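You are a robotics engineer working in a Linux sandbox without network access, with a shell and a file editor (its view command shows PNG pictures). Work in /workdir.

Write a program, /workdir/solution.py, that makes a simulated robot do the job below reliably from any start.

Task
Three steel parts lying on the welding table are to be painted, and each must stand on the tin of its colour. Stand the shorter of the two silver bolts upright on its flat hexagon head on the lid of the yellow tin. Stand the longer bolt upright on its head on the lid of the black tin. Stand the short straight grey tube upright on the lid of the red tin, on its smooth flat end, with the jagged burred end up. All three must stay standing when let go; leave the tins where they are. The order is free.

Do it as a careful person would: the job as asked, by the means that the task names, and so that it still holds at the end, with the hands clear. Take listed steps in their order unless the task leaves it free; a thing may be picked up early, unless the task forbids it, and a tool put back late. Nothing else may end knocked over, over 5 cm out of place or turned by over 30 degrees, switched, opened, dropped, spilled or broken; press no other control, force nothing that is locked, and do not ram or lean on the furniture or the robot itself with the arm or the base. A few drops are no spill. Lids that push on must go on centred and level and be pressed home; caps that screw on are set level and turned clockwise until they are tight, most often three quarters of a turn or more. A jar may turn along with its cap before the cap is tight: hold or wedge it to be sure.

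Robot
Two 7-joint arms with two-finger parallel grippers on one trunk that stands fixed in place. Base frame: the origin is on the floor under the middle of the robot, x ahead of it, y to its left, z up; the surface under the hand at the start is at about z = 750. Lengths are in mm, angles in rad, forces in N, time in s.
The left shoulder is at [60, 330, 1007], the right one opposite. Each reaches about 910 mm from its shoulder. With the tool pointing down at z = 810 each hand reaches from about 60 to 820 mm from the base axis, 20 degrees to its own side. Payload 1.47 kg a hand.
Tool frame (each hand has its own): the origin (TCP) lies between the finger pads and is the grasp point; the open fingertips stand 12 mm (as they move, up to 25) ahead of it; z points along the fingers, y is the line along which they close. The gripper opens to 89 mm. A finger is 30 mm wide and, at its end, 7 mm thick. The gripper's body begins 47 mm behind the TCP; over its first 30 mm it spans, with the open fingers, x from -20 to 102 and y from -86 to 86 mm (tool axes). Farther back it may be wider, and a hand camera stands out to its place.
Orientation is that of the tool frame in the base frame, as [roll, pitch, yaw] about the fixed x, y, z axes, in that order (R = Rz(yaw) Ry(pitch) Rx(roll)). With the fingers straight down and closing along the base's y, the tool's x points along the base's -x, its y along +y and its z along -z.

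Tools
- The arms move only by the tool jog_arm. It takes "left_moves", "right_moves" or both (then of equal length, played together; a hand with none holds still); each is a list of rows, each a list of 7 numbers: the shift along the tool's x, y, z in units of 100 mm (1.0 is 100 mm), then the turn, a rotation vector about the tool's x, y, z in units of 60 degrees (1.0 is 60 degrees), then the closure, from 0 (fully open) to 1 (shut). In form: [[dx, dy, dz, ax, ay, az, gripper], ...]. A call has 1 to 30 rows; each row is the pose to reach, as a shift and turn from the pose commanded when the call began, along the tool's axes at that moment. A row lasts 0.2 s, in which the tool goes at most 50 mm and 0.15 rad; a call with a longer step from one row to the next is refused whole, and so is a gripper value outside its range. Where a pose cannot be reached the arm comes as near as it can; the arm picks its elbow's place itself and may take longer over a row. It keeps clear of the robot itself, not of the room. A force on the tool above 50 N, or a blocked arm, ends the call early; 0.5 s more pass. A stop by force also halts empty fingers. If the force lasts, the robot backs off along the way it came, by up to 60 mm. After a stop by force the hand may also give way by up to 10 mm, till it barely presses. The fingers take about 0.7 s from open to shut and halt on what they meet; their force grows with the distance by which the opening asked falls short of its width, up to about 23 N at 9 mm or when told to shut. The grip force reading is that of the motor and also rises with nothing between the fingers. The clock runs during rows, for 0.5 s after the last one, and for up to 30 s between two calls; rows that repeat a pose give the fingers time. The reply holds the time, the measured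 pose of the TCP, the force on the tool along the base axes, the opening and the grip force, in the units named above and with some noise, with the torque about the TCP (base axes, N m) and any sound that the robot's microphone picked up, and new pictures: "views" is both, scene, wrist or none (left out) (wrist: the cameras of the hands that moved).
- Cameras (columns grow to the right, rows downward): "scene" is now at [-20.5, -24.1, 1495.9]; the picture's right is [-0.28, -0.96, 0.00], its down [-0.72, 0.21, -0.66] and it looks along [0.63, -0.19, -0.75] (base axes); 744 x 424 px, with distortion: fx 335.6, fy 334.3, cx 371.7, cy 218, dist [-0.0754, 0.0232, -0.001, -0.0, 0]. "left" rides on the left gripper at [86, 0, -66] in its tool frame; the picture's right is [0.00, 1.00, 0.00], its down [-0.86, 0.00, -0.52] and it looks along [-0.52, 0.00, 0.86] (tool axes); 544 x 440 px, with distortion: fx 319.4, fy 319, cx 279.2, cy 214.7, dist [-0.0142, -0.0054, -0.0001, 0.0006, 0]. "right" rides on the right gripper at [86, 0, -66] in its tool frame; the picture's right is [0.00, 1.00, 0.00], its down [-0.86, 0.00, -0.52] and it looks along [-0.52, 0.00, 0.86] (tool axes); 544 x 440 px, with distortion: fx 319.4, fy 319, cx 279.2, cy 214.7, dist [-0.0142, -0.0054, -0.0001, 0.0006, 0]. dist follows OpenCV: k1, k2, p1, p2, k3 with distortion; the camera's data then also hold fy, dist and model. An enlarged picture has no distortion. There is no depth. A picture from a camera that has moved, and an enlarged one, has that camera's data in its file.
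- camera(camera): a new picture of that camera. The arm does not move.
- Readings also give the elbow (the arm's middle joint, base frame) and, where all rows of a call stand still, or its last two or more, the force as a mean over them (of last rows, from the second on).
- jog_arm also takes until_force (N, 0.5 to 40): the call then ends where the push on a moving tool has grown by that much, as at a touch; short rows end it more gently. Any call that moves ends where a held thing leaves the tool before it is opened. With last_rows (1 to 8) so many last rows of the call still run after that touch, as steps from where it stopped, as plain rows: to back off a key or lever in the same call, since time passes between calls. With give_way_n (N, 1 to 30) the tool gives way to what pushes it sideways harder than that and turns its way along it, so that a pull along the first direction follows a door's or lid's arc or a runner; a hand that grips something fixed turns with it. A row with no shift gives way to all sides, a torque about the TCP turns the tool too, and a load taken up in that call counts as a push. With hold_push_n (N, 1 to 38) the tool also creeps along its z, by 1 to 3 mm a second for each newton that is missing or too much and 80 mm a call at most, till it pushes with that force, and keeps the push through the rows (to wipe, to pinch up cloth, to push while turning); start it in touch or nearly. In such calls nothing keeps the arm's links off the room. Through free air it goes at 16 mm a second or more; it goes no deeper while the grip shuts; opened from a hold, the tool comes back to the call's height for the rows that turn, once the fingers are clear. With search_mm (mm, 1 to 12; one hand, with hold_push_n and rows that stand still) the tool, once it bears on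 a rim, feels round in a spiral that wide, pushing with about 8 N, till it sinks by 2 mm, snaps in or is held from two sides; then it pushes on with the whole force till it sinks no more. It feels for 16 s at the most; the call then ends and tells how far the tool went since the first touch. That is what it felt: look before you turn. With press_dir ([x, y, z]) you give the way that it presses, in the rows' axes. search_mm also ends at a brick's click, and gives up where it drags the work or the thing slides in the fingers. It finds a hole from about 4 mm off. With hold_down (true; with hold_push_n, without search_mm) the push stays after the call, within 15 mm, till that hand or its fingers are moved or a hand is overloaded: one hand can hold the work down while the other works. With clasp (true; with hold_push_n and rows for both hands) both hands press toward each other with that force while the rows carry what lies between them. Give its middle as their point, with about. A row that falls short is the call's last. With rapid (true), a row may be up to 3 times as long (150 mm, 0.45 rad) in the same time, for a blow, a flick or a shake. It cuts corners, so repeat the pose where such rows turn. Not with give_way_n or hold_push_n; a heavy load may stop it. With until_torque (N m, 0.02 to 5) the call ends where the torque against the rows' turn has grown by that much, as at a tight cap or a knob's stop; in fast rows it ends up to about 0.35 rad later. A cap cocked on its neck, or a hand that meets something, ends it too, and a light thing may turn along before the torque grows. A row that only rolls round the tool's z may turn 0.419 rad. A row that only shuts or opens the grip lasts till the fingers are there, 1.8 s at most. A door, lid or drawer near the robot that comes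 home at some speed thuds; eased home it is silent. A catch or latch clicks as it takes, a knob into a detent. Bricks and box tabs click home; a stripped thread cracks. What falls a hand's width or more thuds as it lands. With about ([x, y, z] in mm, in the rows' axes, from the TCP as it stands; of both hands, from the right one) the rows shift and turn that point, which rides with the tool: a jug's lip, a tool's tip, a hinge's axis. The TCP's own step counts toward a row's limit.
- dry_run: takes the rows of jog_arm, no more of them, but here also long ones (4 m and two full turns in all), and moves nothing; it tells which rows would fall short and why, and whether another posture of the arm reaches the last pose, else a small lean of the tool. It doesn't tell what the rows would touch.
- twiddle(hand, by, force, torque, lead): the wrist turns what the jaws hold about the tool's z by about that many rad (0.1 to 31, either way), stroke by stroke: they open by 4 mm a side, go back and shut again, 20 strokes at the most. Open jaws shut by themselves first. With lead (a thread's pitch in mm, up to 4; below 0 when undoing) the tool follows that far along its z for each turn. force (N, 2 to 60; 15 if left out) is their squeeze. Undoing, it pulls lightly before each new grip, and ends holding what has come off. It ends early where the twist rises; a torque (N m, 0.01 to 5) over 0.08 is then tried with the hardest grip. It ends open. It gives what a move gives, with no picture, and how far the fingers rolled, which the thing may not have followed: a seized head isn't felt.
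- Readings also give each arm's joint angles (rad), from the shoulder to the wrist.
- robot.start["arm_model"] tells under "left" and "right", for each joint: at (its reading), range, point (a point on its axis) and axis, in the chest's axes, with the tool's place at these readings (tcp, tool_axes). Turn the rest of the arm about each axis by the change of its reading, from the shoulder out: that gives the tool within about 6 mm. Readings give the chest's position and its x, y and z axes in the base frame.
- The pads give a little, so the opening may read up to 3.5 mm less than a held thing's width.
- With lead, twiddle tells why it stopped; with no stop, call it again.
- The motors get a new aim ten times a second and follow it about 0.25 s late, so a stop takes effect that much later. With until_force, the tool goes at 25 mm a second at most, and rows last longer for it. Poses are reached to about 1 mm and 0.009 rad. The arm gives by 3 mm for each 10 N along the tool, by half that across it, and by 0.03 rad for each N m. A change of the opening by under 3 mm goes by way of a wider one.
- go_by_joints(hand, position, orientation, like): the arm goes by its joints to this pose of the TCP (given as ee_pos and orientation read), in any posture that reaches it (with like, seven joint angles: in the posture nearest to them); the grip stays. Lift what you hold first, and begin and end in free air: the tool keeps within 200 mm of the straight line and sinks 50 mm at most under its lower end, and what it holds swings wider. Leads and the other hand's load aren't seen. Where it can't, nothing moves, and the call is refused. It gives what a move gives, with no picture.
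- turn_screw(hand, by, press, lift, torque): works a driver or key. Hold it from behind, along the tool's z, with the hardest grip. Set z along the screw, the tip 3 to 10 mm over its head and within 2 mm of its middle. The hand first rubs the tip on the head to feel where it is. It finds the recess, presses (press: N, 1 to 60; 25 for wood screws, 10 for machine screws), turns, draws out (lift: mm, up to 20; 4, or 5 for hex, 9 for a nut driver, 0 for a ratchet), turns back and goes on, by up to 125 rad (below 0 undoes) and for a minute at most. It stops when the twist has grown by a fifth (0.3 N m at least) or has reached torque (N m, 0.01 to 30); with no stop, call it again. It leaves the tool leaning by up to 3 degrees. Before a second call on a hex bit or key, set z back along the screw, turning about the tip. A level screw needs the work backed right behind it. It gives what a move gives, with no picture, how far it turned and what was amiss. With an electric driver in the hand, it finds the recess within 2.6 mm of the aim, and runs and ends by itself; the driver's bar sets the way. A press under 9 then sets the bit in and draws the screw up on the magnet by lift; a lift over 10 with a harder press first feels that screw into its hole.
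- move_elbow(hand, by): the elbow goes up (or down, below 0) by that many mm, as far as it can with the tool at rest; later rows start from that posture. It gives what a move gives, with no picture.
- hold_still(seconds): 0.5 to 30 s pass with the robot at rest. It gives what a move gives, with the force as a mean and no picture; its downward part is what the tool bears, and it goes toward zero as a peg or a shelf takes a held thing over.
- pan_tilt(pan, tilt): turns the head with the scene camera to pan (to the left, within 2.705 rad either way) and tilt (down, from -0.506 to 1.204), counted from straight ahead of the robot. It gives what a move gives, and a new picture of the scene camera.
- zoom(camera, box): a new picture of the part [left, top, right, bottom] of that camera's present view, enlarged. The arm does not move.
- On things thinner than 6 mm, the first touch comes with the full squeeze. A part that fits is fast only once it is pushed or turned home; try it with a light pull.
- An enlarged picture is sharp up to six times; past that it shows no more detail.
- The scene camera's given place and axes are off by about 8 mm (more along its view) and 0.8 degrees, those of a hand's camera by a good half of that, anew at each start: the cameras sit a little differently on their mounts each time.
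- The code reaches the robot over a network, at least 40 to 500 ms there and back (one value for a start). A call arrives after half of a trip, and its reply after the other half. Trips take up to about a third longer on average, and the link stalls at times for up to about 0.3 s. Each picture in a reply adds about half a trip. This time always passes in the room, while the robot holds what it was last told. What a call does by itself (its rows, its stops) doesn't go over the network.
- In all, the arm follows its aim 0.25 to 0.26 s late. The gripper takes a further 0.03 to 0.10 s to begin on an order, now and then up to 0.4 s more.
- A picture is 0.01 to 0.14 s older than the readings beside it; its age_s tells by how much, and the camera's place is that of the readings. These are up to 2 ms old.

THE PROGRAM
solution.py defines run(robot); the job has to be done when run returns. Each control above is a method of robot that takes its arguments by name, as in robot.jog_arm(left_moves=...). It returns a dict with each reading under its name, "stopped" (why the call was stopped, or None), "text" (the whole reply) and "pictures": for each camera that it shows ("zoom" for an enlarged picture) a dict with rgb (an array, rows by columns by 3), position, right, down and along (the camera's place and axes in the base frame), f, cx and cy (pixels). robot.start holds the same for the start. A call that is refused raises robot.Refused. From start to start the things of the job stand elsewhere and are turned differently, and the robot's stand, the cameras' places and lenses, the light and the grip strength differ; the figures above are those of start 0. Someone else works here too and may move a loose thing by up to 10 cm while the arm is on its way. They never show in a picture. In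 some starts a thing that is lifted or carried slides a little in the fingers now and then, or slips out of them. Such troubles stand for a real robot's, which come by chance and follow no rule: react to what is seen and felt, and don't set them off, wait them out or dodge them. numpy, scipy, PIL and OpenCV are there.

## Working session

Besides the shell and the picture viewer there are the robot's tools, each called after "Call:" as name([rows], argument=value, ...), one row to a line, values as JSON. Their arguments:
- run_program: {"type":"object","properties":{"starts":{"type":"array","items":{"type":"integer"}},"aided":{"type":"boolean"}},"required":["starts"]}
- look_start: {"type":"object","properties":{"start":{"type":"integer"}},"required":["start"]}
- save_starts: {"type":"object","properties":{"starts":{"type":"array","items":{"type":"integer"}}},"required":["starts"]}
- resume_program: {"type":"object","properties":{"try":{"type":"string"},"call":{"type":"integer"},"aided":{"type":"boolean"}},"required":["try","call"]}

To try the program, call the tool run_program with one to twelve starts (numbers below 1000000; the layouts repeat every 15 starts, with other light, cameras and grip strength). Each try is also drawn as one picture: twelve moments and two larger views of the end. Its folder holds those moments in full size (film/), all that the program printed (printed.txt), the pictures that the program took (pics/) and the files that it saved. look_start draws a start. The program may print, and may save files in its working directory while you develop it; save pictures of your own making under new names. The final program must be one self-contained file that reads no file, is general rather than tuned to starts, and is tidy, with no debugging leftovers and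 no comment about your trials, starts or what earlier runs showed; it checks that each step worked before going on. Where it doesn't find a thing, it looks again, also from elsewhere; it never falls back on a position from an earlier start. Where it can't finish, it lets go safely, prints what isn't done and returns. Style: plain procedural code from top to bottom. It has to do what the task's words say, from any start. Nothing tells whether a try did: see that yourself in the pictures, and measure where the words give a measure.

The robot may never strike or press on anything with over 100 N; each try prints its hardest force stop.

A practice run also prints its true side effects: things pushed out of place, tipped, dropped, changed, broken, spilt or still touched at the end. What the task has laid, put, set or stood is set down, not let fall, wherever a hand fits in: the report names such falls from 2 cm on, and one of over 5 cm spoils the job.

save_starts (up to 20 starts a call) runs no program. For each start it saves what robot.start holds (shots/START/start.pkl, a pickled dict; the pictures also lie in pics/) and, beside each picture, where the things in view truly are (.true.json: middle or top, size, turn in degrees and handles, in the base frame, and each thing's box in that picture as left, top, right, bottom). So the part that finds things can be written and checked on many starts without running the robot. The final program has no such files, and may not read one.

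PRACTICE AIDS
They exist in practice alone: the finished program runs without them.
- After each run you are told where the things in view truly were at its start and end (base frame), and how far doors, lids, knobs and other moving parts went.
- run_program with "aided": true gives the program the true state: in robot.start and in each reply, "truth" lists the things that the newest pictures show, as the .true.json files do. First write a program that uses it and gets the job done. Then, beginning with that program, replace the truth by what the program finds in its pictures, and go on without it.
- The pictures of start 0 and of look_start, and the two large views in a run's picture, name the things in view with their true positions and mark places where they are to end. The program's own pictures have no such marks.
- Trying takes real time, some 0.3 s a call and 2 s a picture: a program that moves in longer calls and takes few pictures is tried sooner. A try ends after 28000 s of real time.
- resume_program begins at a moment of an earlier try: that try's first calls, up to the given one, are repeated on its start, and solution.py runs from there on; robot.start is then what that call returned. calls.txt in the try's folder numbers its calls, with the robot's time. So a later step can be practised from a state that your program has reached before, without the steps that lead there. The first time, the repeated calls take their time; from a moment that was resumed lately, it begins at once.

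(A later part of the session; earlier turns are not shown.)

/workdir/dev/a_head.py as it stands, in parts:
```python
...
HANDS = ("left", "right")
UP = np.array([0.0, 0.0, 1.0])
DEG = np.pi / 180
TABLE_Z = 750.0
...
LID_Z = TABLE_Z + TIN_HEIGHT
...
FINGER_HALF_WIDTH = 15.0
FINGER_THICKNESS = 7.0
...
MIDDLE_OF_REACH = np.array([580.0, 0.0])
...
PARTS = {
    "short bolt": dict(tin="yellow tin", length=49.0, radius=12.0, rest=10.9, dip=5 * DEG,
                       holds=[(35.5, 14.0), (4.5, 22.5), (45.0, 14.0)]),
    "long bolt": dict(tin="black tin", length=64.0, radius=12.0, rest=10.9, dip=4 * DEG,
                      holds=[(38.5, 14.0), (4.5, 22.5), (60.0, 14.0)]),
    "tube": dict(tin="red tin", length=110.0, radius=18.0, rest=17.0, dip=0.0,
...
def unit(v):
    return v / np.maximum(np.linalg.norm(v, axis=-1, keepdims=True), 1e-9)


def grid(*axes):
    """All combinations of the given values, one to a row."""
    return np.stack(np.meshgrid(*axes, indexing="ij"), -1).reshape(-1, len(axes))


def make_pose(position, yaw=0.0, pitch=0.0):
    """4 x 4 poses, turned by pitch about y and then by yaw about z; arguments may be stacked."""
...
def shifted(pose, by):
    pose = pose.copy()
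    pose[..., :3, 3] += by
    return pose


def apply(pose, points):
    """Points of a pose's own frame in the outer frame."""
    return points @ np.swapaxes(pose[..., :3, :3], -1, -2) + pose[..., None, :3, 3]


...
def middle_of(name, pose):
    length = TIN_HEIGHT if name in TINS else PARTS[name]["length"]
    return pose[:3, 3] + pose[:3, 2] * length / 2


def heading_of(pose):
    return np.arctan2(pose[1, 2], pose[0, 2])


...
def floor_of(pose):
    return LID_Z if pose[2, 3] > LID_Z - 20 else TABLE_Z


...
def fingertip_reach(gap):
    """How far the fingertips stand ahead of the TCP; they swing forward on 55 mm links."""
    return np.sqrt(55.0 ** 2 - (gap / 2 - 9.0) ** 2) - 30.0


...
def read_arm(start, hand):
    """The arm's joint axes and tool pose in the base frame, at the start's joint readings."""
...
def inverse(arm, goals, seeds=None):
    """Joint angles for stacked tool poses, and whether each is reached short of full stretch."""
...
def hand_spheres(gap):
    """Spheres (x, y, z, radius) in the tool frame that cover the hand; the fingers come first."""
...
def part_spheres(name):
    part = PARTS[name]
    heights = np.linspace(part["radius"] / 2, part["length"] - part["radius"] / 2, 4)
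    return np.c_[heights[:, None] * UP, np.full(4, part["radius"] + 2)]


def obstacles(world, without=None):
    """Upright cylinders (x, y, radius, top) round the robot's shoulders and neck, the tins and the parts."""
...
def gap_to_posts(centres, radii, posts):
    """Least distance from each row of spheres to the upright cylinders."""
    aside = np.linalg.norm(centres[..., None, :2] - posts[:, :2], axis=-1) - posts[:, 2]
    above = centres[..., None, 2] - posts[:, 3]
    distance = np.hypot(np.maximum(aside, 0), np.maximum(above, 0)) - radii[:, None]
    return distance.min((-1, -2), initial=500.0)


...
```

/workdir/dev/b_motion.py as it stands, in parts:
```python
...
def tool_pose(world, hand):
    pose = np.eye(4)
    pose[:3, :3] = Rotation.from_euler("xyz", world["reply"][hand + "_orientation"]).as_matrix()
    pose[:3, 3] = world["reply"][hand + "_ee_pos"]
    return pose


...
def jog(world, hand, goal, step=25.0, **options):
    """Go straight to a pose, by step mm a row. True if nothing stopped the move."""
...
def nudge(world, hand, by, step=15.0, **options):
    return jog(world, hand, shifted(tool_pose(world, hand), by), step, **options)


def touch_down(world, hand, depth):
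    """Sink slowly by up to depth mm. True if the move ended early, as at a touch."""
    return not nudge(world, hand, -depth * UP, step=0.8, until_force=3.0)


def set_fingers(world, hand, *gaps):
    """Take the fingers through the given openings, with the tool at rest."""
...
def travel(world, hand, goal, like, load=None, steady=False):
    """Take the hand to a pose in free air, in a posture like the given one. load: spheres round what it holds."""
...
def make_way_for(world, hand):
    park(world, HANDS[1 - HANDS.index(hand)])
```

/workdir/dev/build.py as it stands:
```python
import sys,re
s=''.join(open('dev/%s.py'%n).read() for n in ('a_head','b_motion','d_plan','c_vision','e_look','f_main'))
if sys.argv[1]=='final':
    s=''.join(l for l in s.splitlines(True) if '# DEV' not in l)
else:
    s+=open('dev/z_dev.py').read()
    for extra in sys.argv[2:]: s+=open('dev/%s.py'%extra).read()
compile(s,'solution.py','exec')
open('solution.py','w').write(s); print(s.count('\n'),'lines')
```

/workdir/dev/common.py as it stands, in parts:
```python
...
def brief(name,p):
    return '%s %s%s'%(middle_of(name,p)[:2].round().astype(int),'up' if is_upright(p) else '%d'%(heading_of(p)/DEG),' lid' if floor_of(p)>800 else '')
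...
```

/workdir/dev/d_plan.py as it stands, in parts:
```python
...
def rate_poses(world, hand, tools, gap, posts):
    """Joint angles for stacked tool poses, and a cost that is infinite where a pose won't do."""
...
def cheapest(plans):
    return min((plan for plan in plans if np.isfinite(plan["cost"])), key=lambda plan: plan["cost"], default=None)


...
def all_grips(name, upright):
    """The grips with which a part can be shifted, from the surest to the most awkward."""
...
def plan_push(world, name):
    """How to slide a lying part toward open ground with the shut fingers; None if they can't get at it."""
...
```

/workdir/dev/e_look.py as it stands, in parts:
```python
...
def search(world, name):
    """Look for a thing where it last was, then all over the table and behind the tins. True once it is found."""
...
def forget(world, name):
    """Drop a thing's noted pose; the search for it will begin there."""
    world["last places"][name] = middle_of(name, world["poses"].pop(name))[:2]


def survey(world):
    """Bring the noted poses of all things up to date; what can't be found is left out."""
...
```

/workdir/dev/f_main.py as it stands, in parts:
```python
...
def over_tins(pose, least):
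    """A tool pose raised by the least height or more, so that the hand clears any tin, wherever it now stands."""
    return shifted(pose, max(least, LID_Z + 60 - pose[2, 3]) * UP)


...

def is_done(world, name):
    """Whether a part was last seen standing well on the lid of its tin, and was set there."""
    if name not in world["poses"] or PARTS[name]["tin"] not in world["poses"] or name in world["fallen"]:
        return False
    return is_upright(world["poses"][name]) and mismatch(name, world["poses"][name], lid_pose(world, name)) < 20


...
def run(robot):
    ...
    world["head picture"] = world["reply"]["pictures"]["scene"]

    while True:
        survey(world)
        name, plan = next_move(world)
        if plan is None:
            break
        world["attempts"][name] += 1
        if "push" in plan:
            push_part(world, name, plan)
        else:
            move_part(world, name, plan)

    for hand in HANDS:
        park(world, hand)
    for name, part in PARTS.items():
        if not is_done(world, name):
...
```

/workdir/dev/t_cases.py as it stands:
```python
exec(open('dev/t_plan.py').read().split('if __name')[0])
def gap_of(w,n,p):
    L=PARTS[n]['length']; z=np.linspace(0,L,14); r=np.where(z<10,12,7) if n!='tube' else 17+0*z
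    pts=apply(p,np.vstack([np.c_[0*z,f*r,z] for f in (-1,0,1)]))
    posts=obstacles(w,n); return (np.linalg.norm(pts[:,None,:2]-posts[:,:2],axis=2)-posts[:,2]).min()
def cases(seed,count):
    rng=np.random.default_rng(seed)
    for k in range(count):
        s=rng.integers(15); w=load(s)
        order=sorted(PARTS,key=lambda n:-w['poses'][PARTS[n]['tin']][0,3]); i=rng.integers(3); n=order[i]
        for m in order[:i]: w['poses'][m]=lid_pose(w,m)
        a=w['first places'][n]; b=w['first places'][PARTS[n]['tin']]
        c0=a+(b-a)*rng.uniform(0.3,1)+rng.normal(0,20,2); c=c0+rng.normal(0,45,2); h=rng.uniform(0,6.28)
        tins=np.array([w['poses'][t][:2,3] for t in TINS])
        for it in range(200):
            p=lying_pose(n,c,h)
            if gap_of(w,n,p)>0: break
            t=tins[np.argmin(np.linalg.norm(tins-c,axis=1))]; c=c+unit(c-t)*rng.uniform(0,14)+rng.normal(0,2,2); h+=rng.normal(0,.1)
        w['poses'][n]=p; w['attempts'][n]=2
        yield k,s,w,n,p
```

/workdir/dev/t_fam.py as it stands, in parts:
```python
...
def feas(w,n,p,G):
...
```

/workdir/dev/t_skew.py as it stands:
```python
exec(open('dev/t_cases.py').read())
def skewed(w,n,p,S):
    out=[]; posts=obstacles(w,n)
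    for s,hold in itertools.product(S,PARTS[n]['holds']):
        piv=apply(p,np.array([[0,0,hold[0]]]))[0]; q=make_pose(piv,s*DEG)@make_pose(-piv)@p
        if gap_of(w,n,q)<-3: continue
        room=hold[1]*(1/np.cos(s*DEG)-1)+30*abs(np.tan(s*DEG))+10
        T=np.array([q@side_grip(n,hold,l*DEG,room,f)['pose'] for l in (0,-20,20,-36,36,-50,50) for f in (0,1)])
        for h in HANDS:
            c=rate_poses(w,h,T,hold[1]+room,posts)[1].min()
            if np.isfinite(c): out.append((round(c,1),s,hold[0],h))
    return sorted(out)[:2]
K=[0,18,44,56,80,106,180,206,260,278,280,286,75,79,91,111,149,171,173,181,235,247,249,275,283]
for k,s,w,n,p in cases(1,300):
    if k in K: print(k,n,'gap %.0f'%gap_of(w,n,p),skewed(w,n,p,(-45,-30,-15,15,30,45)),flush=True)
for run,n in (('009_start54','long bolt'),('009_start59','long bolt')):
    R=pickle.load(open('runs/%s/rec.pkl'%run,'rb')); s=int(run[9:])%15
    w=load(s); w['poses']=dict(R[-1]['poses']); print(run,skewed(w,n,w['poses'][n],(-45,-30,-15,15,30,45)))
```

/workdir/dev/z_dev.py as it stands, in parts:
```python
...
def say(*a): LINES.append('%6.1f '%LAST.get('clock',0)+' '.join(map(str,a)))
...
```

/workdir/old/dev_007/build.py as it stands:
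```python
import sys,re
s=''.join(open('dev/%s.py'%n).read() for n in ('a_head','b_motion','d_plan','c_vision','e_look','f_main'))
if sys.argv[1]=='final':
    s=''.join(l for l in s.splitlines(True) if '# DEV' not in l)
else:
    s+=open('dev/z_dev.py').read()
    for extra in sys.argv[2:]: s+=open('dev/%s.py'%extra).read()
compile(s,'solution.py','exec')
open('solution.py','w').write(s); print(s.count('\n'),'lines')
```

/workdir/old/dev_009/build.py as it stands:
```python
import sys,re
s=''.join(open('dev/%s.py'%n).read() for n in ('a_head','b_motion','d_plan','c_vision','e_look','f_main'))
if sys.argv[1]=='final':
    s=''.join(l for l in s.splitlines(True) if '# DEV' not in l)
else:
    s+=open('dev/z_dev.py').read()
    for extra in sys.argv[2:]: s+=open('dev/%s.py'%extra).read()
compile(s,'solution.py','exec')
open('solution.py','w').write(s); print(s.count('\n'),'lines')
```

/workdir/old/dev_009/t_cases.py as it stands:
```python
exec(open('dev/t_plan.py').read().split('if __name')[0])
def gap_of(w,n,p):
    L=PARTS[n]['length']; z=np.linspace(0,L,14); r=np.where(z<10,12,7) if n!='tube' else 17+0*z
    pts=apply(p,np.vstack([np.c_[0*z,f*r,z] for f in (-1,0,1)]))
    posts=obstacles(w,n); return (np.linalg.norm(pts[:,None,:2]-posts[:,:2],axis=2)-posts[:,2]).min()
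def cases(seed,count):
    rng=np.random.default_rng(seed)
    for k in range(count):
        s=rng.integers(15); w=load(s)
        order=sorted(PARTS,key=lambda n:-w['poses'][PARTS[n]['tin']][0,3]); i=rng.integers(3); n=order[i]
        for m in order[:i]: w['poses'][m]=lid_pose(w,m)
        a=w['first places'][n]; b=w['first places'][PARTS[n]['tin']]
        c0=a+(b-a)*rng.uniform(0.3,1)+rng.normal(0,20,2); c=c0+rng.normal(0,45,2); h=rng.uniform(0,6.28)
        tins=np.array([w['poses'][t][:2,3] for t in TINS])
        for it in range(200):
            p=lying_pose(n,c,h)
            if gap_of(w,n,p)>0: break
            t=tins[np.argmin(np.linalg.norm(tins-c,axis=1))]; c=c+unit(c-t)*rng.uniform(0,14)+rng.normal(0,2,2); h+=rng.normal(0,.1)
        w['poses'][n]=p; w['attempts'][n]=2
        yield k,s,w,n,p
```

```bash
cd /workdir; cat > dev/t_mc3.py <<'E'
exec(open('dev/t_fam.py').read().split('if __name')[0])
exec('def skewed'+open('dev/t_skew.py').read().split('def skewed')[1].split('K=[')[0])
G={n:all_grips(n,False) for n in PARTS}
for k,s,w,n,p in cases(int(sys.argv[1]),400):
    r=feas(w,n,p,G[n])
    if r=='ok': continue
    sk=skewed(w,n,p,(-45,-30,30,45)); out=''; g=gap_of(w,n,p)
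    for it in range(3):
        pl=plan_push(w,n)
        if pl is None: out+='X'; break
        w['poses'][n]=shifted(w['poses'][n],pl['push']*0.6); out+='p'
        if feas(w,n,w['poses'][n],G[n])=='ok': out+='OK'; break
        if skewed(w,n,w['poses'][n],(-45,-30,30,45)): out+='(skew)'
    print(k,s,n,middle_of(n,p)[:2].round(),round(heading_of(p)/DEG),'gap %.0f'%g,r,'SKEW %s'%(sk[0],) if sk else '',out,flush=True)
E
(python3 dev/t_mc3.py 5 > /tmp/a.txt 2>&1 &  python3 dev/t_mc3.py 6 > /tmp/b.txt 2>&1; wait); cat /tmp/a.txt /tmp/b.txt
```

```text
0 10 long bolt [677.  79.] 129 gap 3 room  ppX
4 6 short bolt [ 751. -145.] -93 gap 3 room  X
31 8 long bolt [851. -79.] 77 gap 22 reach  X
42 3 short bolt [734. -48.] 51 gap 0 reach SKEW (np.float64(11.2), 45, 45.0, 'left') p(skew)pOK
44 8 long bolt [819. -83.] 41 gap 4 room  X
54 4 long bolt [877. 198.] -135 gap 8 reach  X
59 0 short bolt [914. -45.] 69 gap 6 reach  X
62 3 long bolt [826.  66.] -51 gap 4 reach  pOK
75 11 long bolt [794. -74.] -164 gap 3 room  X
76 6 short bolt [ 806. -124.] -80 gap 4 reach  X
77 9 short bolt [ 884. -147.] 129 gap 4 reach  X
84 12 long bolt [698. -71.] -150 gap 7 reach  pOK
93 4 long bolt [818. 252.] 169 gap 3 reach  pOK
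103 0 long bolt [753. -64.] 178 gap 2 reach  pOK
116 7 long bolt [707. 231.] -42 gap 2 room  X
141 4 long bolt [540. 214.] 2 gap 3 room  pOK
145 7 long bolt [705. 236.] -127 gap 1 reach  X
152 8 tube [881. 160.] -27 gap 7 reach  pX
154 1 short bolt [ 748. -131.] -4 gap 2 reach  X
156 1 long bolt [825.  -1.] -147 gap 0 reach  X
174 2 short bolt [ 935. -121.] 18 gap 22 reach  X
181 4 long bolt [742. 200.] 62 gap 3 room  X
190 8 short bolt [ 785. -119.] 123 gap 0 room  X
194 8 long bolt [ 734. -155.] 47 gap 1 room  pOK
204 8 long bolt [865. -51.] 141 gap 7 reach  X
206 11 short bolt [827. -51.] 104 gap 6 reach  X
214 6 long bolt [ 769. -132.] 53 gap 0 reach  X
228 0 short bolt [755. -61.] 4 gap 8 reach  pX
231 13 short bolt [ 730. -122.] 65 gap 5 room  ppp
233 9 short bolt [857. -81.] 168 gap 4 reach  X
246 2 short bolt [793.  12.] 168 gap 22 reach  X
276 4 short bolt [927. -89.] 24 gap 6 reach  X
281 4 long bolt [753. 141.] -149 gap 1 room  X
289 4 long bolt [861. 202.] 85 gap 5 reach  X
315 3 long bolt [862. 154.] -155 gap 1 room  X
320 2 short bolt [ 801. -114.] -47 gap 1 room  pOK
331 13 short bolt [868. -67.] -60 gap 42 reach  X
333 13 short bolt [ 717. -178.] -15 gap 7 room  X
343 4 long bolt [824. 127.] 117 gap 1 reach  pX
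350 14 long bolt [752. -65.] 177 gap 7 reach SKEW (np.float64(9.2), -45, 38.5, 'right') ppOK
356 1 short bolt [ 635. -114.] -114 gap 4 room  pOK
358 13 short bolt [ 827. -193.] -76 gap 12 reach SKEW (np.float64(2.4), -45, 45.0, 'right') p(skew)pX
360 8 long bolt [ 783. -114.] 123 gap 0 room  X
365 12 long bolt [819. -92.] -154 gap 2 room  X
378 4 long bolt [771. 131.] -149 gap 2 reach SKEW (np.float64(11.7), 30, 60.0, 'right') pOK
381 8 short bolt [ 872. -180.] -139 gap 32 reach  X
390 3 long bolt [840.  48.] -30 gap 9 reach  pOK
391 3 long bolt [834. 167.] -115 gap 12 reach  pOK
28 4 long bolt [751. 139.] -6 gap 6 room  X
45 6 long bolt [684. -98.] -147 gap 3 room  pOK
47 4 short bolt [ 893. -213.] -178 gap 1 room  pOK
59 13 long bolt [ 714. -191.] 47 gap 3 reach  X
80 2 short bolt [799. -71.] -100 gap 2 room  X
91 11 short bolt [758. -72.] 84 gap 7 room  pX
97 3 short bolt [ 683. -126.] 175 gap 6 room  pOK
98 4 long bolt [749. 127.] 168 gap 8 reach  X
129 8 tube [770.  27.] 39 gap 1 reach  pOK
167 11 long bolt [809. -26.] 174 gap 4 reach  X
182 10 long bolt [664. -27.] -78 gap 9 room SKEW (np.float64(10.7), 45, 38.5, 'right') pOK
216 0 short bolt [794. -54.] 180 gap 13 reach  pOK
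217 11 tube [673. 128.] 10 gap 4 reach  pOK
248 6 long bolt [903. -61.] -104 gap 12 reach  X
250 4 long bolt [827. 131.] 75 gap 2 reach SKEW (np.float64(8.3), -45, 4.5, 'left') pX
282 7 short bolt [ 934. -129.] -82 gap 6 reach  X
301 2 short bolt [814.  -8.] -27 gap 23 reach  X
314 3 long bolt [916.  49.] 12 gap 5 reach  X
328 4 short bolt [ 958. -183.] 39 gap 2 reach  X
330 0 tube [835. 157.] 100 gap 0 reach  ppX
342 10 long bolt [680.   2.] 175 gap 1 reach  X
345 12 long bolt [737. -19.] 33 gap 2 room  pOK
376 7 long bolt [627. 215.] -53 gap 4 room  X
```

```bash
cd /workdir; cp /tmp/a.txt dev/bad5.txt; cp /tmp/b.txt dev/bad6.txt; cat > dev/t_drag.py <<'E'
exec(open('dev/t_fam.py').read().split('if __name')[0])
seed=int(sys.argv[1]); B={int(l.split()[0]):l.split()[-1] for l in open('dev/bad%d.txt'%seed)}
def touch(w,n,p,rolls,maxlean):
    posts=obstacles(w,n); fist=hand_spheres(0.0); sp=part_spheres(n); C=apply(p,sp[:,:3])
    yaws,leans,rl=grid(np.arange(0,360,10)*DEG,np.arange(0,maxlean+1,10)*DEG,np.array(rolls)*DEG).T
    half=np.where(abs(np.sin(rl))>.5,7,15)
    T=make_pose((half*np.sin(leans))[:,None]*UP,yaws,np.pi+leans)@make_pose([0,0,-fingertip_reach(0.)],rl)
    T=np.vstack([shifted(T,c+(17 if n=='tube' else 7)*UP) for c in C]); Cc=apply(T,fist[:,:3])
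    T=T[(gap_to_posts(Cc,fist[:,3],posts)>0)&((Cc[:,10:,2]-fist[10:,3]).min(1)>750)]
    if not len(T): return 'room'
    c=min(rate_poses(w,h,T,0.,posts)[1].min() for h in HANDS)
    return '%4.0f'%c
for k,s,w,n,p in cases(seed,400):
    if k in B: print(k,s,n[:5],B[k].ljust(5),touch(w,n,p,[0,180],60),touch(w,n,p,[0,180],80),touch(w,n,p,[0,90,180,270],80),flush=True)
E
(python3 dev/t_drag.py 5 > /tmp/a.txt 2>&1 &  python3 dev/t_drag.py 6 > /tmp/b.txt 2>&1; wait); cat /tmp/a.txt /tmp/b.txt | pr -2 -t -w 130
```

```text
0 10 long  ppX	    7	 6    6					 331 13 short X	     inf  inf	11
4 6 short X	  10	9    9					 333 13 short X	       1    1	 1
31 8 long  X	  inf  inf  inf					 343 4 long  pX	      1	   1	1
42 3 short p(skew)pOK	 0    0	   0				 350 14 long  ppOK     0    0	 0
44 8 long  X	  inf  inf   11					 356 1 short pOK      5	   4	4
54 4 long  X	  inf  inf    9					 358 13 short p(skew)pX	   0	0    0
59 0 short X	  inf  inf  inf					 360 8 long  X	      6	   6	6
62 3 long  pOK	    6	 5    5					 365 12 long  X	       9    8	 8
75 11 long  X	     9	  7    7				 378 4 long  pOK      0	   0	0
76 6 short X	    7	 7    2					 381 8 short X	    inf	 inf	9
77 9 short X	   12	 6    6					 390 3 long  pOK      5	   5	5
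84 12 long  pOK	     0	  0    0				 391 3 long  pOK      0	   0	0
93 4 long  pOK	    8	 6    6					 28 4 long  X	     3	  1    1
103 0 long  pOK	     1	  1    1				 45 6 long  pOK	     3	  2    2
116 7 long  X	    14	 14    9				 47 4 short pOK	     7	  6    6
141 4 long  pOK	     6	  6    6				 59 13 long  X	      3	   2	1
145 7 long  X	    11	 11   11				 80 2 short X	     9	  8    8
152 8 tube pX	    6	 4    3					 91 11 short pX	      3	   3	3
154 1 short X	     6	  4    4				 97 3 short pOK	     3	  3    3
156 1 long  X	     7	  6    6				 98 4 long  X	     0	  0    0
174 2 short X	   inf	inf  inf				 129 8 tube pOK	     2	  2    2
181 4 long  X	     5	  5    5				 167 11 long  X	     inf  inf  inf
190 8 short X	     6	  5    5				 182 10 long  pOK      1    0	 0
194 8 long  pOK	     7	  6    6				 216 0 short pOK      3	   1	1
204 8 long  X	   inf	inf  inf				 217 11 tube pOK      2	   2	1
206 11 short X	    inf	 inf  inf				 248 6 long  X	    inf	 inf  inf
214 6 long  X	     8	  5    4				 250 4 long  pX	      2	   2	1
228 0 short pX	     2	  1    1				 282 7 short X	    inf	 inf  inf
231 13 short ppp      3	   3	3				 301 2 short X	     11	   6	6
233 9 short X	    15	 11   11				 314 3 long  X	    inf	 inf  inf
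246 2 short X	   inf	 10    6				 328 4 short X	    inf	 inf  inf
276 4 short X	   inf	 11   11				 330 0 tube ppX	     2	  2    0
281 4 long  X	     4	  3    3				 342 10 long  X	       6    6	 5
289 4 long  X	    11	 10    9				 345 12 long  pOK      3    3	 3
315 3 long  X	     5	  4    4				 376 7 long  X	      1	   1	1
320 2 short pOK	     6	  4    4
```

```bash
cd /workdir; mkdir -p old/dev_010; cp dev/?_*.py old/dev_010/; cat > dev/x_drag.py <<'E'


def job(robot):
    world = dict(robot=robot, reply=robot.pan_tilt(pan=0.0, tilt=0.9), arms={hand: read_arm(robot.start, hand) for hand in HANDS},
      closure=dict.fromkeys(HANDS, 0.0), parked=set(), shunned={hand: [] for hand in HANDS}, offsets=dict.fromkeys(("scene", *HANDS), np.zeros(3)),
      calibration=dict.fromkeys(HANDS, 0.0), poses={}, fallen=set(), attempts=Counter())
    world.update({"head errors": [], "first places": {}, "last places": {}, "vain searches": Counter(), "head picture": world["reply"]["pictures"]["scene"]})
    survey(world); rng=np.random.default_rng()
    for k in range(14):
        n=['short bolt','long bolt','short bolt','long bolt','tube'][k%5]
        if n not in world['poses']: continue
        p=world['poses'][n]; posts=obstacles(world,n); mid=middle_of(n,p)
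        tops=apply(p,part_spheres(n)[:,:3])+PARTS[n]['holds'][0][1]/2*UP
        for it in range(500):
            i=rng.integers(4); rel=rng.choice([0,45,-45,90,-90,135,-135,180]); lean=rng.choice([30,50,70]); roll=rng.choice([0,0,90,270]); over=rng.choice([0,5]); F=rng.choice([3.,6.])
            yaw=heading_of(p)+rel*DEG; way=np.array([np.cos(yaw),np.sin(yaw),0]); half=15 if roll==0 else 7
            if np.linalg.norm((mid+50*way)[:2]-world['first places'][n])>75+it/4 or (mid+50*way)[0]<world['first places']['tube'][0]-30: continue
            s=make_pose(tops[i]-over*way,yaw,np.pi+lean*DEG)@make_pose([half,0,-fingertip_reach(0.)],roll*DEG)
            hand=HANDS[rng.integers(2)]; q,c=rate_poses(world,hand,np.array([s,shifted(s,50*way)]),0.,posts)
            if c.max()<8: break
        else: continue
        make_way_for(world,hand); set_fingers(world,hand,1.0)
        if not travel(world,hand,over_tins(s,65),q[0]): continue
        t=jog(world,hand,shifted(s,10*UP),step=5.0,until_force=5.0) and touch_down(world,hand,28)
        z0=tool_pose(world,hand)[2,3]-s[2,3]
        ok=t and nudge(world,hand,50*way,step=3.0,hold_push_n=F,press_dir=(-tool_pose(world,hand)[2,:3]).tolist())
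        z1=tool_pose(world,hand)[2,3]-s[2,3]; f=world['reply'][hand+'_contact_force']
        nudge(world,hand,65*UP)
        forget(world,n); search(world,n)
        if n in world['poses']:
            q=world['poses'][n]; d=middle_of(n,q)-mid; dp=apply(q,part_spheres(n)[:,:3])[i]-tops[i]
            print(n[:5],'i',i,'rel',rel,'lean',lean,'roll',roll,'over',over,'F',F,t,ok,'z %.0f %.0f'%(z0,z1),'f',f,'mid %.0f pt %.0f side %.0f'%(d@way,dp@way,np.cross(way,d)[2]))
E
python3 dev/build.py dev x_drag
```

```text
1402 lines
```

Call:
run_program(starts=[0,2,7,14], aided=true)

```text
start 0: the program ran to its end; ended at 501 s after 199 calls; force stops 0; side effects: none; picture: runs/011_start0/film.png
truly, at the start (base frame, mm): 40 mm hex bolt middle [554.0, -140.0, 759.0], turned -90.0 degrees; yellow enamel tin middle [862.0, -101.0, 800.0], turned 73.0 degrees; 55 mm hex bolt middle [562.0, 0.0, 759.0], turned -90.0 degrees; black enamel tin middle [681.0, -37.0, 800.0], turned -67.0 degrees; tube stub middle [465.0, 180.0, 767.0], turned -90.0 degrees; primer tin middle [765.0, 207.0, 800.0], turned 167.0 degrees
truly, at the end (base frame, mm): 40 mm hex bolt middle [499.0, -185.0, 759.0], turned -93.0 degrees; yellow enamel tin middle [862.0, -101.0, 800.0], turned 73.0 degrees; 55 mm hex bolt middle [509.0, -7.0, 759.0], turned -94.0 degrees; black enamel tin middle [681.0, -37.0, 800.0], turned -67.0 degrees; tube stub middle [491.0, 179.0, 767.0], turned -90.0 degrees; primer tin middle [765.0, 207.0, 800.0], turned 167.0 degrees
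truly, parts that move: locking pliers lever turns from 0 (shut) to 30 (open) degrees: 0 at the start, 0 to 0 on the way, 0 at the end
short i 1 rel -135 lean 70 roll 0 over 0 F 6.0 True True z 2 1 f [0.4, -0.5, 5.5] mid 51 pt 51 side -2
long  i 3 rel -135 lean 30 roll 0 over 0 F 3.0 True True z 0 0 f [1.2, -0.5, 3.0] mid 47 pt 47 side -2
short i 1 rel 135 lean 30 roll 270 over 5 F 6.0 True True z -1 -2 f [1.9, -2.0, 5.3] mid 50 pt 50 side 0
long  i 0 rel 135 lean 30 roll 270 over 0 F 6.0 True True z 3 2 f [1.1, -1.6, 5.9] mid 51 pt 51 side 2
tube i 3 rel 180 lean 50 roll 270 over 0 F 3.0 True True z -1 -1 f [-1.9, -0.3, 4.0] mid 25 pt 25 side -1
short i 0 rel 45 lean 50 roll 0 over 5 F 3.0 True True z 4 4 f [-0.6, 0.5, 3.4] mid 49 pt 49 side -5
long  i 0 rel -45 lean 30 roll 90 over 0 F 6.0 True True z 3 2 f [-0.4, 0.8, 6.4] mid 49 pt 49 side 1
short i 1 rel -45 lean 30 roll 0 over 5 F 3.0 True True z 0 -0 f [0.3, 0.6, 4.3] mid 41 pt 41 side 1
long  i 2 rel 135 lean 50 roll 0 over 5 F 6.0 True True z 0 -0 f [1.5, -0.3, 5.5] mid 47 pt 48 side 1
tube i 0 rel 0 lean 70 roll 270 over 5 F 3.0 False False z 20 20 f [-0.2, -0.4, -0.1] mid -0 pt -0 side -0
short i 3 rel -90 lean 50 roll 90 over 5 F 3.0 True True z -0 -1 f [-0.3, 1.3, 3.5] mid 45 pt 44 side 1
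long  i 3 rel 45 lean 30 roll 0 over 5 F 6.0 True True z 1 -14 f [-2.4, -2.3, 5.2] mid 14 pt 14 side -10
short i 2 rel 180 lean 30 roll 270 over 0 F 6.0 True True z -1 -2 f [0.7, -0.4, 8.6] mid 49 pt 49 side 1
long  i 1 rel -90 lean 30 roll 0 over 0 F 6.0 True True z 0 -16 f [0.3, 4.0, 7.1] mid 10 pt 10 side 0
clock 500 real 1003 {'PLAN': 0, 'LOST': 0, 'FAILED': 0, 'REFUSED': 0}

start 2: the program ran to its end; ended at 470 s after 204 calls; force stops 0; side effects: none; picture: runs/011_start2/film.png
truly, at the start (base frame, mm): 40 mm hex bolt middle [554.0, -140.0, 759.0], turned -90.0 degrees; yellow enamel tin middle [848.0, -90.0, 800.0], turned -109.0 degrees; 55 mm hex bolt middle [562.0, 0.0, 759.0], turned -90.0 degrees; black enamel tin middle [706.0, 33.0, 800.0], turned 8.0 degrees; tube stub middle [465.0, 180.0, 767.0], turned -90.0 degrees; primer tin middle [658.0, 318.0, 800.0], turned 17.0 degrees
truly, at the end (base frame, mm): 40 mm hex bolt middle [509.0, -96.0, 759.0], turned -139.0 degrees; yellow enamel tin middle [848.0, -90.0, 800.0], turned -109.0 degrees; 55 mm hex bolt middle [505.0, -15.0, 759.0], turned -50.0 degrees; black enamel tin middle [706.0, 33.0, 800.0], turned 8.0 degrees; tube stub middle [496.0, 179.0, 767.0], turned -90.0 degrees; primer tin middle [658.0, 318.0, 800.0], turned 17.0 degrees
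truly, parts that move: locking pliers lever turns from 0 (shut) to 30 (open) degrees: 0 at the start, 0 to 0 on the way, 0 at the end
short i 0 rel 45 lean 30 roll 90 over 5 F 6.0 True True z 3 2 f [-2.3, -1.8, 6.2] mid 51 pt 51 side -3
long  i 2 rel -45 lean 50 roll 270 over 5 F 3.0 True True z -1 -1 f [0.1, 0.7, 2.9] mid 48 pt 48 side 0
short i 1 rel 180 lean 30 roll 90 over 0 F 6.0 True True z -1 -2 f [1.7, -0.1, 4.5] mid 53 pt 53 side 1
long  i 0 rel 90 lean 50 roll 0 over 0 F 3.0 True True z 4 -13 f [0.2, 0.5, 0.1] mid 9 pt 11 side -0
tube i 3 rel 180 lean 50 roll 0 over 5 F 6.0 True True z -1 -1 f [-2.3, 0.2, 6.6] mid 32 pt 32 side -1
short i 3 rel -135 lean 30 roll 0 over 5 F 6.0 True True z -1 -14 f [2.5, 2.3, 5.6] mid 43 pt 61 side -3
long  i 0 rel 180 lean 30 roll 90 over 0 F 6.0 True True z 2 2 f [-0.8, -0.2, 6.5] mid 50 pt 50 side 3
short i 0 rel -45 lean 30 roll 90 over 5 F 6.0 True True z 2 2 f [-0.4, 1.7, 5.7] mid 51 pt 51 side -2
long  i 2 rel 180 lean 50 roll 0 over 5 F 3.0 True True z -0 -0 f [1.5, 0.3, 3.5] mid 42 pt 42 side -0
tube i 1 rel -90 lean 70 roll 90 over 5 F 3.0 True True z 1 -14 f [-0.7, -2.1, 4.4] mid -1 pt -1 side 4
short i 3 rel 135 lean 50 roll 90 over 5 F 6.0 True True z -0 -1 f [0.0, -1.1, 5.8] mid 42 pt 42 side 8
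long  i 0 rel 90 lean 30 roll 0 over 5 F 6.0 True True z 4 3 f [-0.1, -3.1, 5.5] mid 50 pt 51 side 2
short i 2 rel 135 lean 30 roll 90 over 0 F 3.0 True True z -1 -1 f [0.5, -0.9, 2.8] mid 50 pt 50 side -1
long  i 0 rel -90 lean 50 roll 0 over 5 F 3.0 True True z 3 -5 f [0.2, 1.3, 2.0] mid 45 pt 61 side 3
clock 469 real 972 {'PLAN': 0, 'LOST': 0, 'FAILED': 0, 'REFUSED': 0}

start 7: the program ran to its end; ended at 448 s after 204 calls; force stops 0; side effects: none; picture: runs/011_start7/film.png
truly, at the start (base frame, mm): 40 mm hex bolt middle [554.0, -140.0, 759.0], turned -90.0 degrees; yellow enamel tin middle [873.0, -89.0, 800.0], turned -155.0 degrees; 55 mm hex bolt middle [562.0, 0.0, 759.0], turned -90.0 degrees; black enamel tin middle [686.0, 162.0, 800.0], turned 81.0 degrees; tube stub middle [465.0, 180.0, 767.0], turned -90.0 degrees; primer tin middle [658.0, 291.0, 800.0], turned -11.0 degrees
truly, at the end (base frame, mm): 40 mm hex bolt middle [509.0, -178.0, 759.0], turned -41.0 degrees; yellow enamel tin middle [873.0, -89.0, 800.0], turned -155.0 degrees; 55 mm hex bolt middle [511.0, -34.0, 759.0], turned -90.0 degrees; black enamel tin middle [686.0, 162.0, 800.0], turned 81.0 degrees; tube stub middle [402.0, 142.0, 767.0], turned -68.0 degrees; primer tin middle [658.0, 291.0, 800.0], turned -11.0 degrees
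truly, parts that move: locking pliers lever turns from 0 (shut) to 30 (open) degrees: 0 at the start, 0 to 0 on the way, 0 at the end
short i 2 rel 180 lean 50 roll 0 over 0 F 3.0 True True z -0 0 f [1.6, -0.3, 2.0] mid 50 pt 50 side -0
long  i 3 rel -45 lean 30 roll 90 over 5 F 3.0 True True z 0 -2 f [-0.5, 0.1, 2.4] mid 38 pt 37 side 8
short i 0 rel -45 lean 50 roll 0 over 0 F 6.0 True True z 4 3 f [-0.9, 1.1, 5.5] mid 50 pt 50 side -1
long  i 1 rel 45 lean 30 roll 90 over 0 F 3.0 True True z -1 -3 f [1.2, 0.3, -0.5] mid 35 pt 35 side -5
tube i 0 rel 90 lean 50 roll 0 over 0 F 3.0 True True z -1 -19 f [0.0, -0.2, 0.1] mid 8 pt 9 side 4
short i 3 rel 90 lean 50 roll 0 over 5 F 6.0 True True z -1 -14 f [0.2, -4.1, 6.2] mid 39 pt 54 side 10
long  i 3 rel -135 lean 30 roll 270 over 0 F 6.0 True True z -1 -1 f [-0.2, -0.2, 6.7] mid 50 pt 50 side -3
short i 1 rel 180 lean 30 roll 0 over 0 F 6.0 True True z 0 -0 f [2.5, 1.8, 5.2] mid 50 pt 50 side 1
long  i 1 rel -135 lean 70 roll 0 over 0 F 3.0 True True z 0 -0 f [-0.1, 0.7, 4.6] mid 49 pt 49 side -0
tube i 2 rel -90 lean 30 roll 90 over 0 F 6.0 True True z -7 -35 f [0.0, -2.5, 4.7] mid -33 pt -39 side 63
short i 0 rel -45 lean 30 roll 90 over 0 F 3.0 True True z 3 -12 f [0.2, 0.3, 0.5] mid 6 pt 6 side 3
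long  i 0 rel 135 lean 30 roll 90 over 5 F 6.0 True True z 2 2 f [1.2, 0.6, 5.0] mid 50 pt 50 side 2
short i 3 rel -90 lean 30 roll 270 over 0 F 6.0 True True z 0 -15 f [-3.3, 2.1, 6.9] mid 8 pt 6 side -2
long  i 3 rel 90 lean 50 roll 90 over 0 F 6.0 True True z -0 -14 f [0.9, -3.5, 3.8] mid 6 pt 4 side -3
clock 447 real 951 {'PLAN': 0, 'LOST': 0, 'FAILED': 0, 'REFUSED': 0}

start 14: the program ran to its end; ended at 466 s after 202 calls; force stops 0; side effects: none; picture: runs/011_start14/film.png
truly, at the start (base frame, mm): 40 mm hex bolt middle [554.0, -140.0, 759.0], turned -90.0 degrees; yellow enamel tin middle [692.0, -141.0, 800.0], turned -174.0 degrees; 55 mm hex bolt middle [562.0, 0.0, 759.0], turned -90.0 degrees; black enamel tin middle [832.0, -39.0, 800.0], turned -104.0 degrees; tube stub middle [465.0, 180.0, 767.0], turned -90.0 degrees; primer tin middle [731.0, 207.0, 800.0], turned 38.0 degrees; tube handle middle [733.0, -386.0, 764.0], turned -148.0 degrees
truly, at the end (base frame, mm): 40 mm hex bolt middle [543.0, -106.0, 759.0], turned -153.0 degrees; yellow enamel tin middle [692.0, -141.0, 800.0], turned -174.0 degrees; 55 mm hex bolt middle [530.0, -25.0, 759.0], turned -95.0 degrees; black enamel tin middle [832.0, -39.0, 800.0], turned -104.0 degrees; tube stub middle [475.0, 206.0, 767.0], turned 90.0 degrees; primer tin middle [731.0, 207.0, 800.0], turned 38.0 degrees; tube handle middle [733.0, -386.0, 764.0], turned -148.0 degrees
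truly, parts that move: locking pliers lever turns from 0 (shut) to 30 (open) degrees: 0 at the start, 0 to 0 on the way, 0 at the end
short i 0 rel 180 lean 30 roll 0 over 0 F 3.0 True True z 4 3 f [1.1, 0.2, 3.5] mid 47 pt 47 side 1
long  i 1 rel 135 lean 30 roll 0 over 0 F 3.0 True True z 0 0 f [0.8, -0.6, 3.5] mid 47 pt 48 side -1
short i 2 rel 90 lean 50 roll 90 over 5 F 3.0 True True z -1 -2 f [0.5, -1.4, 3.4] mid 51 pt 50 side -0
long  i 1 rel 45 lean 50 roll 90 over 0 F 3.0 True True z -1 -1 f [-0.1, -0.4, 3.4] mid 47 pt 48 side 1
tube i 1 rel -135 lean 50 roll 0 over 0 F 6.0 True True z -1 -20 f [-0.4, -0.9, 0.1] mid 10 pt 10 side -3
short i 1 rel -90 lean 70 roll 0 over 0 F 3.0 True True z 1 -15 f [-0.7, 1.5, 3.1] mid -1 pt -1 side 1
long  i 1 rel -135 lean 30 roll 270 over 5 F 6.0 True True z -2 -2 f [2.1, 0.7, 5.1] mid 52 pt 52 side 4
short i 2 rel -90 lean 30 roll 0 over 5 F 6.0 True True z -3 -15 f [1.5, 3.5, 5.6] mid 48 pt 53 side -12
long  i 3 rel -90 lean 50 roll 270 over 5 F 3.0 True True z -1 -14 f [-0.4, 0.6, -0.5] mid 10 pt 9 side -0
tube i 2 rel -90 lean 70 roll 0 over 5 F 6.0 True True z -2 -11 f [-0.1, -0.2, -0.2] mid 20 pt 20 side 1
short i 1 rel 90 lean 30 roll 0 over 5 F 6.0 True True z -2 -16 f [-2.5, -2.8, 6.0] mid 55 pt 56 side -2
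long  i 2 rel 45 lean 30 roll 0 over 0 F 6.0 True True z 0 -15 f [-3.3, -2.1, 8.0] mid 10 pt 10 side -4
short i 3 rel -45 lean 50 roll 270 over 0 F 3.0 True True z -1 -15 f [1.3, 2.2, 4.0] mid 3 pt 3 side 7
long  i 0 rel -90 lean 50 roll 0 over 5 F 6.0 True True z 4 3 f [1.4, 1.8, 6.6] mid 48 pt 49 side -1
clock 465 real 965 {'PLAN': 0, 'LOST': 0, 'FAILED': 0, 'REFUSED': 0}
```

```bash
cd /workdir; ls runs | tail -6; grep -n 'def plan_push\|def plan_drag\|def push_part\|def cheapest' dev/?_*.py; tail -5 solution.py | cut -c1-160; sed -n '/def plan_push/,$p' dev/d_plan.py
```

```text
009_start61
010_start54
011_start0
011_start14
011_start2
011_start7
dev/d_plan.py:43:def cheapest(plans):
dev/d_plan.py:115:def plan_push(world, name):
dev/f_main.py:124:def push_part(world, name, plan):
        nudge(world,hand,65*UP)
        forget(world,n); search(world,n)
        if n in world['poses']:
            q=world['poses'][n]; d=middle_of(n,q)-mid; dp=apply(q,part_spheres(n)[:,:3])[i]-tops[i]
            print(n[:5],'i',i,'rel',rel,'lean',lean,'roll',roll,'over',over,'F',F,t,ok,'z %.0f %.0f'%(z0,z1),'f',f,'mid %.0f pt %.0f side %.0f'%(d@way,dp@way,np
def plan_push(world, name):
    """How to slide a lying part toward open ground with the shut fingers; None if they can't get at it."""
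    pose, posts = world["poses"][name], obstacles(world, without=name)
    if is_upright(pose) or floor_of(pose) > TABLE_Z:
        return None
    spheres, fist = part_spheres(name), hand_spheres(0.0)
    centres, around = apply(pose, spheres[:, :3]), np.arange(0, 360, 20) * DEG
    yaws, leans = grid(around, np.arange(-60, 61, 15) * DEG).T
    tips = (TABLE_Z + FINGER_HALF_WIDTH * np.abs(np.sin(leans)))[:, None] * UP
    tools = make_pose(tips, yaws, np.pi + leans) @ make_pose([0, 0, -fingertip_reach(0.0)])
    plans = []
    for centre, heading in itertools.product(centres * [1, 1, 0], around):
        way = np.array([np.cos(heading), np.sin(heading), 0.0])
        rooms = gap_to_posts(centres + np.linspace(0 * way, 45 * way, 6)[:, None], spheres[:, 3], posts)
        strokes = np.stack([shifted(tools, centre + along * way) for along in (-35, -5, 25)])
        strokes = strokes[:, gap_to_posts(apply(strokes, fist[:, :3]), fist[:, 3], posts).min(0) > 3]
        if rooms.min() < min(rooms[0] - 1, 0) or not strokes.size:
            continue
        off_centre = abs(np.cross(centres.mean(0) - centre, way)[2])
        gain = min(rooms[-1], 30) / 5 + 3 * way[:2] @ unit(MIDDLE_OF_REACH - centre[:2]) - off_centre / 8
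        for hand in HANDS:
            joints, cost = rate_poses(world, hand, strokes[0], 0.0, obstacles(world))
            cost = (cost + rate_poses(world, hand, strokes[-1], 0.0, posts)[1]) / 2 - gain
            best = np.argmin(cost)
            plans.append(dict(hand=hand, start=strokes[0, best], joints=joints[best], push=60 * way, cost=cost[best]))
    return cheapest(plans)


def plan_move(world, name):
    """How to move a part: straight to its tin if there is room, else to a better pose on the table."""
    direct = direct_plans(world, name)
    if not direct:
        return None
    best = cheapest(direct)
    bearable = min(plan["put"]["cost"] for plan in direct) + 3 + 2 * min(world["attempts"][name], 3)
    if best is None or best["cost"] > bearable:
        layover = cheapest(layover_plans(world, name, direct))
        if layover or best is None:
            return layover or plan_push(world, name)
    best["put"] = best_way(world, name, best["hand"], best["grip"], lid_pose(world, name), best["take"]["joints"])
    return best
```

```bash
cd /workdir; python3 - <<'E'
p='dev/d_plan.py'; s=open(p).read()
old=s[s.index('def plan_push'):s.index('def plan_move')]
new='''def plan_drag(world, name):
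    """How to draw a part over the table toward open ground, under the shut fingertips; None if they can't."""
    pose, posts = world["poses"][name], obstacles(world, without=name)
    if floor_of(pose) > TABLE_Z:
        return None
    spheres, width = part_spheres(name), PARTS[name]["holds"][0][1]
    centres, around = apply(pose, spheres[:, :3]), np.arange(0, 360, 12) * DEG
    strokes = 50 * make_pose([0, 0, 0], around)[:, :3, 0]
    rooms = gap_to_posts(centres + np.linspace(0, strokes, 6)[:, :, None], spheres[:, 3], posts)
    inward, lengthwise = strokes[:, :2] @ unit(MIDDLE_OF_REACH - pose[:2, 3]), np.abs(strokes @ pose[:3, 2])
    gain = np.minimum(rooms[-1], 30) / 4 + inward / 15 + lengthwise / 15
    gain[rooms.min(0) < np.minimum(rooms[0], 0) - 5] = -np.inf

    index, yaws, leans, rolls = grid(range(4), around, np.arange(30, 81, 10) * DEG, np.arange(4) * 90 * DEG).T
    tops = np.c_[centres[:, :2], np.full(4, centres[:, 2].max() + width / 2)]
    edges = make_pose(tops[index.astype(int)], yaws) @ make_pose([-0.35 * width, 0, 0], 0, np.pi + leans)
    halves = np.hypot(FINGER_HALF_WIDTH * np.cos(rolls), FINGER_THICKNESS * np.sin(rolls))
    starts = edges @ make_pose(halves[:, None] * [1, 0, 0] - fingertip_reach(0.0) * UP, rolls)
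    plans = []
    for hand in HANDS:
        joints, cost = rate_poses(world, hand, starts, 0.0, posts)
        for k in np.argsort(cost)[:20]:
            later = [make_pose(share * (strokes - width * UP)) @ starts[k] for share in (0.5, 1.0)]
            total = cost[k] - gain + sum(rate_poses(world, hand, tools, 0.0, posts)[1] for tools in later) / 4
            plans.append(dict(hand=hand, start=starts[k], joints=joints[k], stroke=strokes[np.argmin(total)],
                              cost=total.min()))
    return cheapest(plans)


'''
s=s.replace(old,new).replace('plan_push','plan_drag')
open(p,'w').write(s)
p='dev/f_main.py'; s=open(p).read()
old=s[s.index('def push_part'):s.index('def is_done')]
new='''def drag_part(world, name, plan):
    """Draw a part over the table with a light press of the fingertips. It has to be looked for anew after that."""
    hand, start = plan["hand"], plan["start"]
    say("== DRAG", name, hand, brief(name, world["poses"][name]), plan["stroke"], plan["cost"])  # DEV
    make_way_for(world, hand)
    set_fingers(world, hand, 1.0)
    if travel(world, hand, over_tins(start, 65), plan["joints"]):
        if jog(world, hand, shifted(start, 12 * UP), step=5.0, until_force=5.0) and touch_down(world, hand, 32):
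            nudge(world, hand, plan["stroke"], step=3.0, hold_push_n=5.0, press_dir=(-start[2, :3]).tolist())
        nudge(world, hand, 65 * UP)
    world["shunned"][hand].append(start)
    forget(world, name)


'''
s=s.replace(old,new).replace('"push" in plan','"stroke" in plan').replace('push_part','drag_part')
open(p,'w').write(s)
E
cat > dev/t_drag2.py <<'E'
exec(open('dev/t_fam.py').read().split('if __name')[0])
seed=int(sys.argv[1]); B={int(l.split()[0]):l.split()[-1] for l in open('dev/bad%d.txt'%seed)}
G={n:all_grips(n,False) for n in PARTS}; half=int(sys.argv[2])
B=dict(list(B.items())[half::2])
for k,s,w,n,p in cases(seed,400):
    if k not in B: continue
    out=''
    for it in range(4):
        t0=time.time(); pl=plan_drag(w,n)
        if pl is None: out+='X'; break
        w['poses'][n]=shifted(w['poses'][n],pl['stroke']*0.9); out+='d'; w['shunned'][pl['hand']].append(pl['start'])
        g=pl['start']; top=shifted(g,max(65,LID_Z+60-g[2,3])*UP)
        if not inverse(w['arms'][pl['hand']],top[None],pl['joints'][None])[1][0]: out+='!'
        if feas(w,n,w['poses'][n],G[n])=='ok': out+='OK'; break
    print(k,s,n[:5],B[k].ljust(5),out,'%.0fs'%(time.time()-t0),flush=True)
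E
for h in 0 1; do (python3 dev/t_drag2.py 5 $h; python3 dev/t_drag2.py 6 $h) > /tmp/h$h.txt 2>&1 & done; wait; cat /tmp/h0.txt /tmp/h1.txt | column -c 150; cat /tmp/h?.txt | awk '{print $5}' | sort | uniq -c
```

```text
     17 X
     49 dOK
      5 ddOKbash: column: command not found
```

```bash
cd /workdir; python3 dev/build.py dev; tail -1 runs/009_start49/calls.txt; tail -1 runs/008_start51/calls.txt; cat /tmp/h?.txt | grep ' X '| awk '$5=="X"' | tr '\n' ';'; cat /tmp/h?.txt | awk '{print $6}' | sort -n | tail -2
```

```text
1370 lines
398 612.7 s zoom
213 364.3 s zoom
31 8 long  X     X 3s;44 8 long  X     X 3s;59 0 short X     X 3s;145 7 long  X     X 3s;174 2 short X     X 3s;204 8 long  X     X 3s;331 13 short X     X 3s;328 4 short X     X 3s;54 4 long  X     X 3s;206 11 short X     X 3s;233 9 short X     X 3s;276 4 short X     X 3s;289 4 long  X     X 3s;167 11 long  X     X 3s;248 6 long  X     X 3s;282 7 short X     X 3s;314 3 long  X     X 3s;4s
4s
```

Call:
resume_program(try="009_start59", call=350, aided=true)

```text
start 59: the program ran to its end; ended at 878 s after 175 calls; force stops 0; side effects: none; picture: runs/012_start59/film.png
truly, at the start (base frame, mm): 40 mm hex bolt middle [554.0, -140.0, 759.0], turned -90.0 degrees; yellow enamel tin middle [692.0, -141.0, 800.0], turned -174.0 degrees; 55 mm hex bolt middle [562.0, 0.0, 759.0], turned -90.0 degrees; black enamel tin middle [832.0, -39.0, 800.0], turned -104.0 degrees; tube stub middle [465.0, 180.0, 767.0], turned -90.0 degrees; primer tin middle [731.0, 207.0, 800.0], turned 38.0 degrees
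truly, at the end (base frame, mm): 40 mm hex bolt middle [690.0, -141.0, 874.0], turned -109.0 degrees; yellow enamel tin middle [692.0, -141.0, 800.0], turned -174.0 degrees; 55 mm hex bolt middle [830.0, -37.0, 882.0], turned -74.0 degrees; black enamel tin middle [832.0, -39.0, 800.0], turned -104.0 degrees; tube stub middle [731.0, 206.0, 905.0], turned 33.0 degrees; primer tin middle [731.0, 206.0, 800.0], turned 38.0 degrees
truly, parts that move: locking pliers lever turns from 0 (shut) to 30 (open) degrees: 0 at the start, 0 to 0 on the way, 0 at the end; locking pliers lever turns from 0 (shut) to 30 (open) degrees: 0 at the start, 0 to 0 on the way, 0 at the end; locking pliers lever turns from 0 (shut) to 30 (open) degrees: 0 at the start, 0 to 0 on the way, 0 at the end; locking pliers lever turns from 0 (shut) to 30 (open) degrees: 0 at the start, 0 to 0 on the way, 0 at the end
clock 875 real 610 {'PLAN': 5, 'LOST': 0, 'FAILED': 0, 'REFUSED': 0}
```

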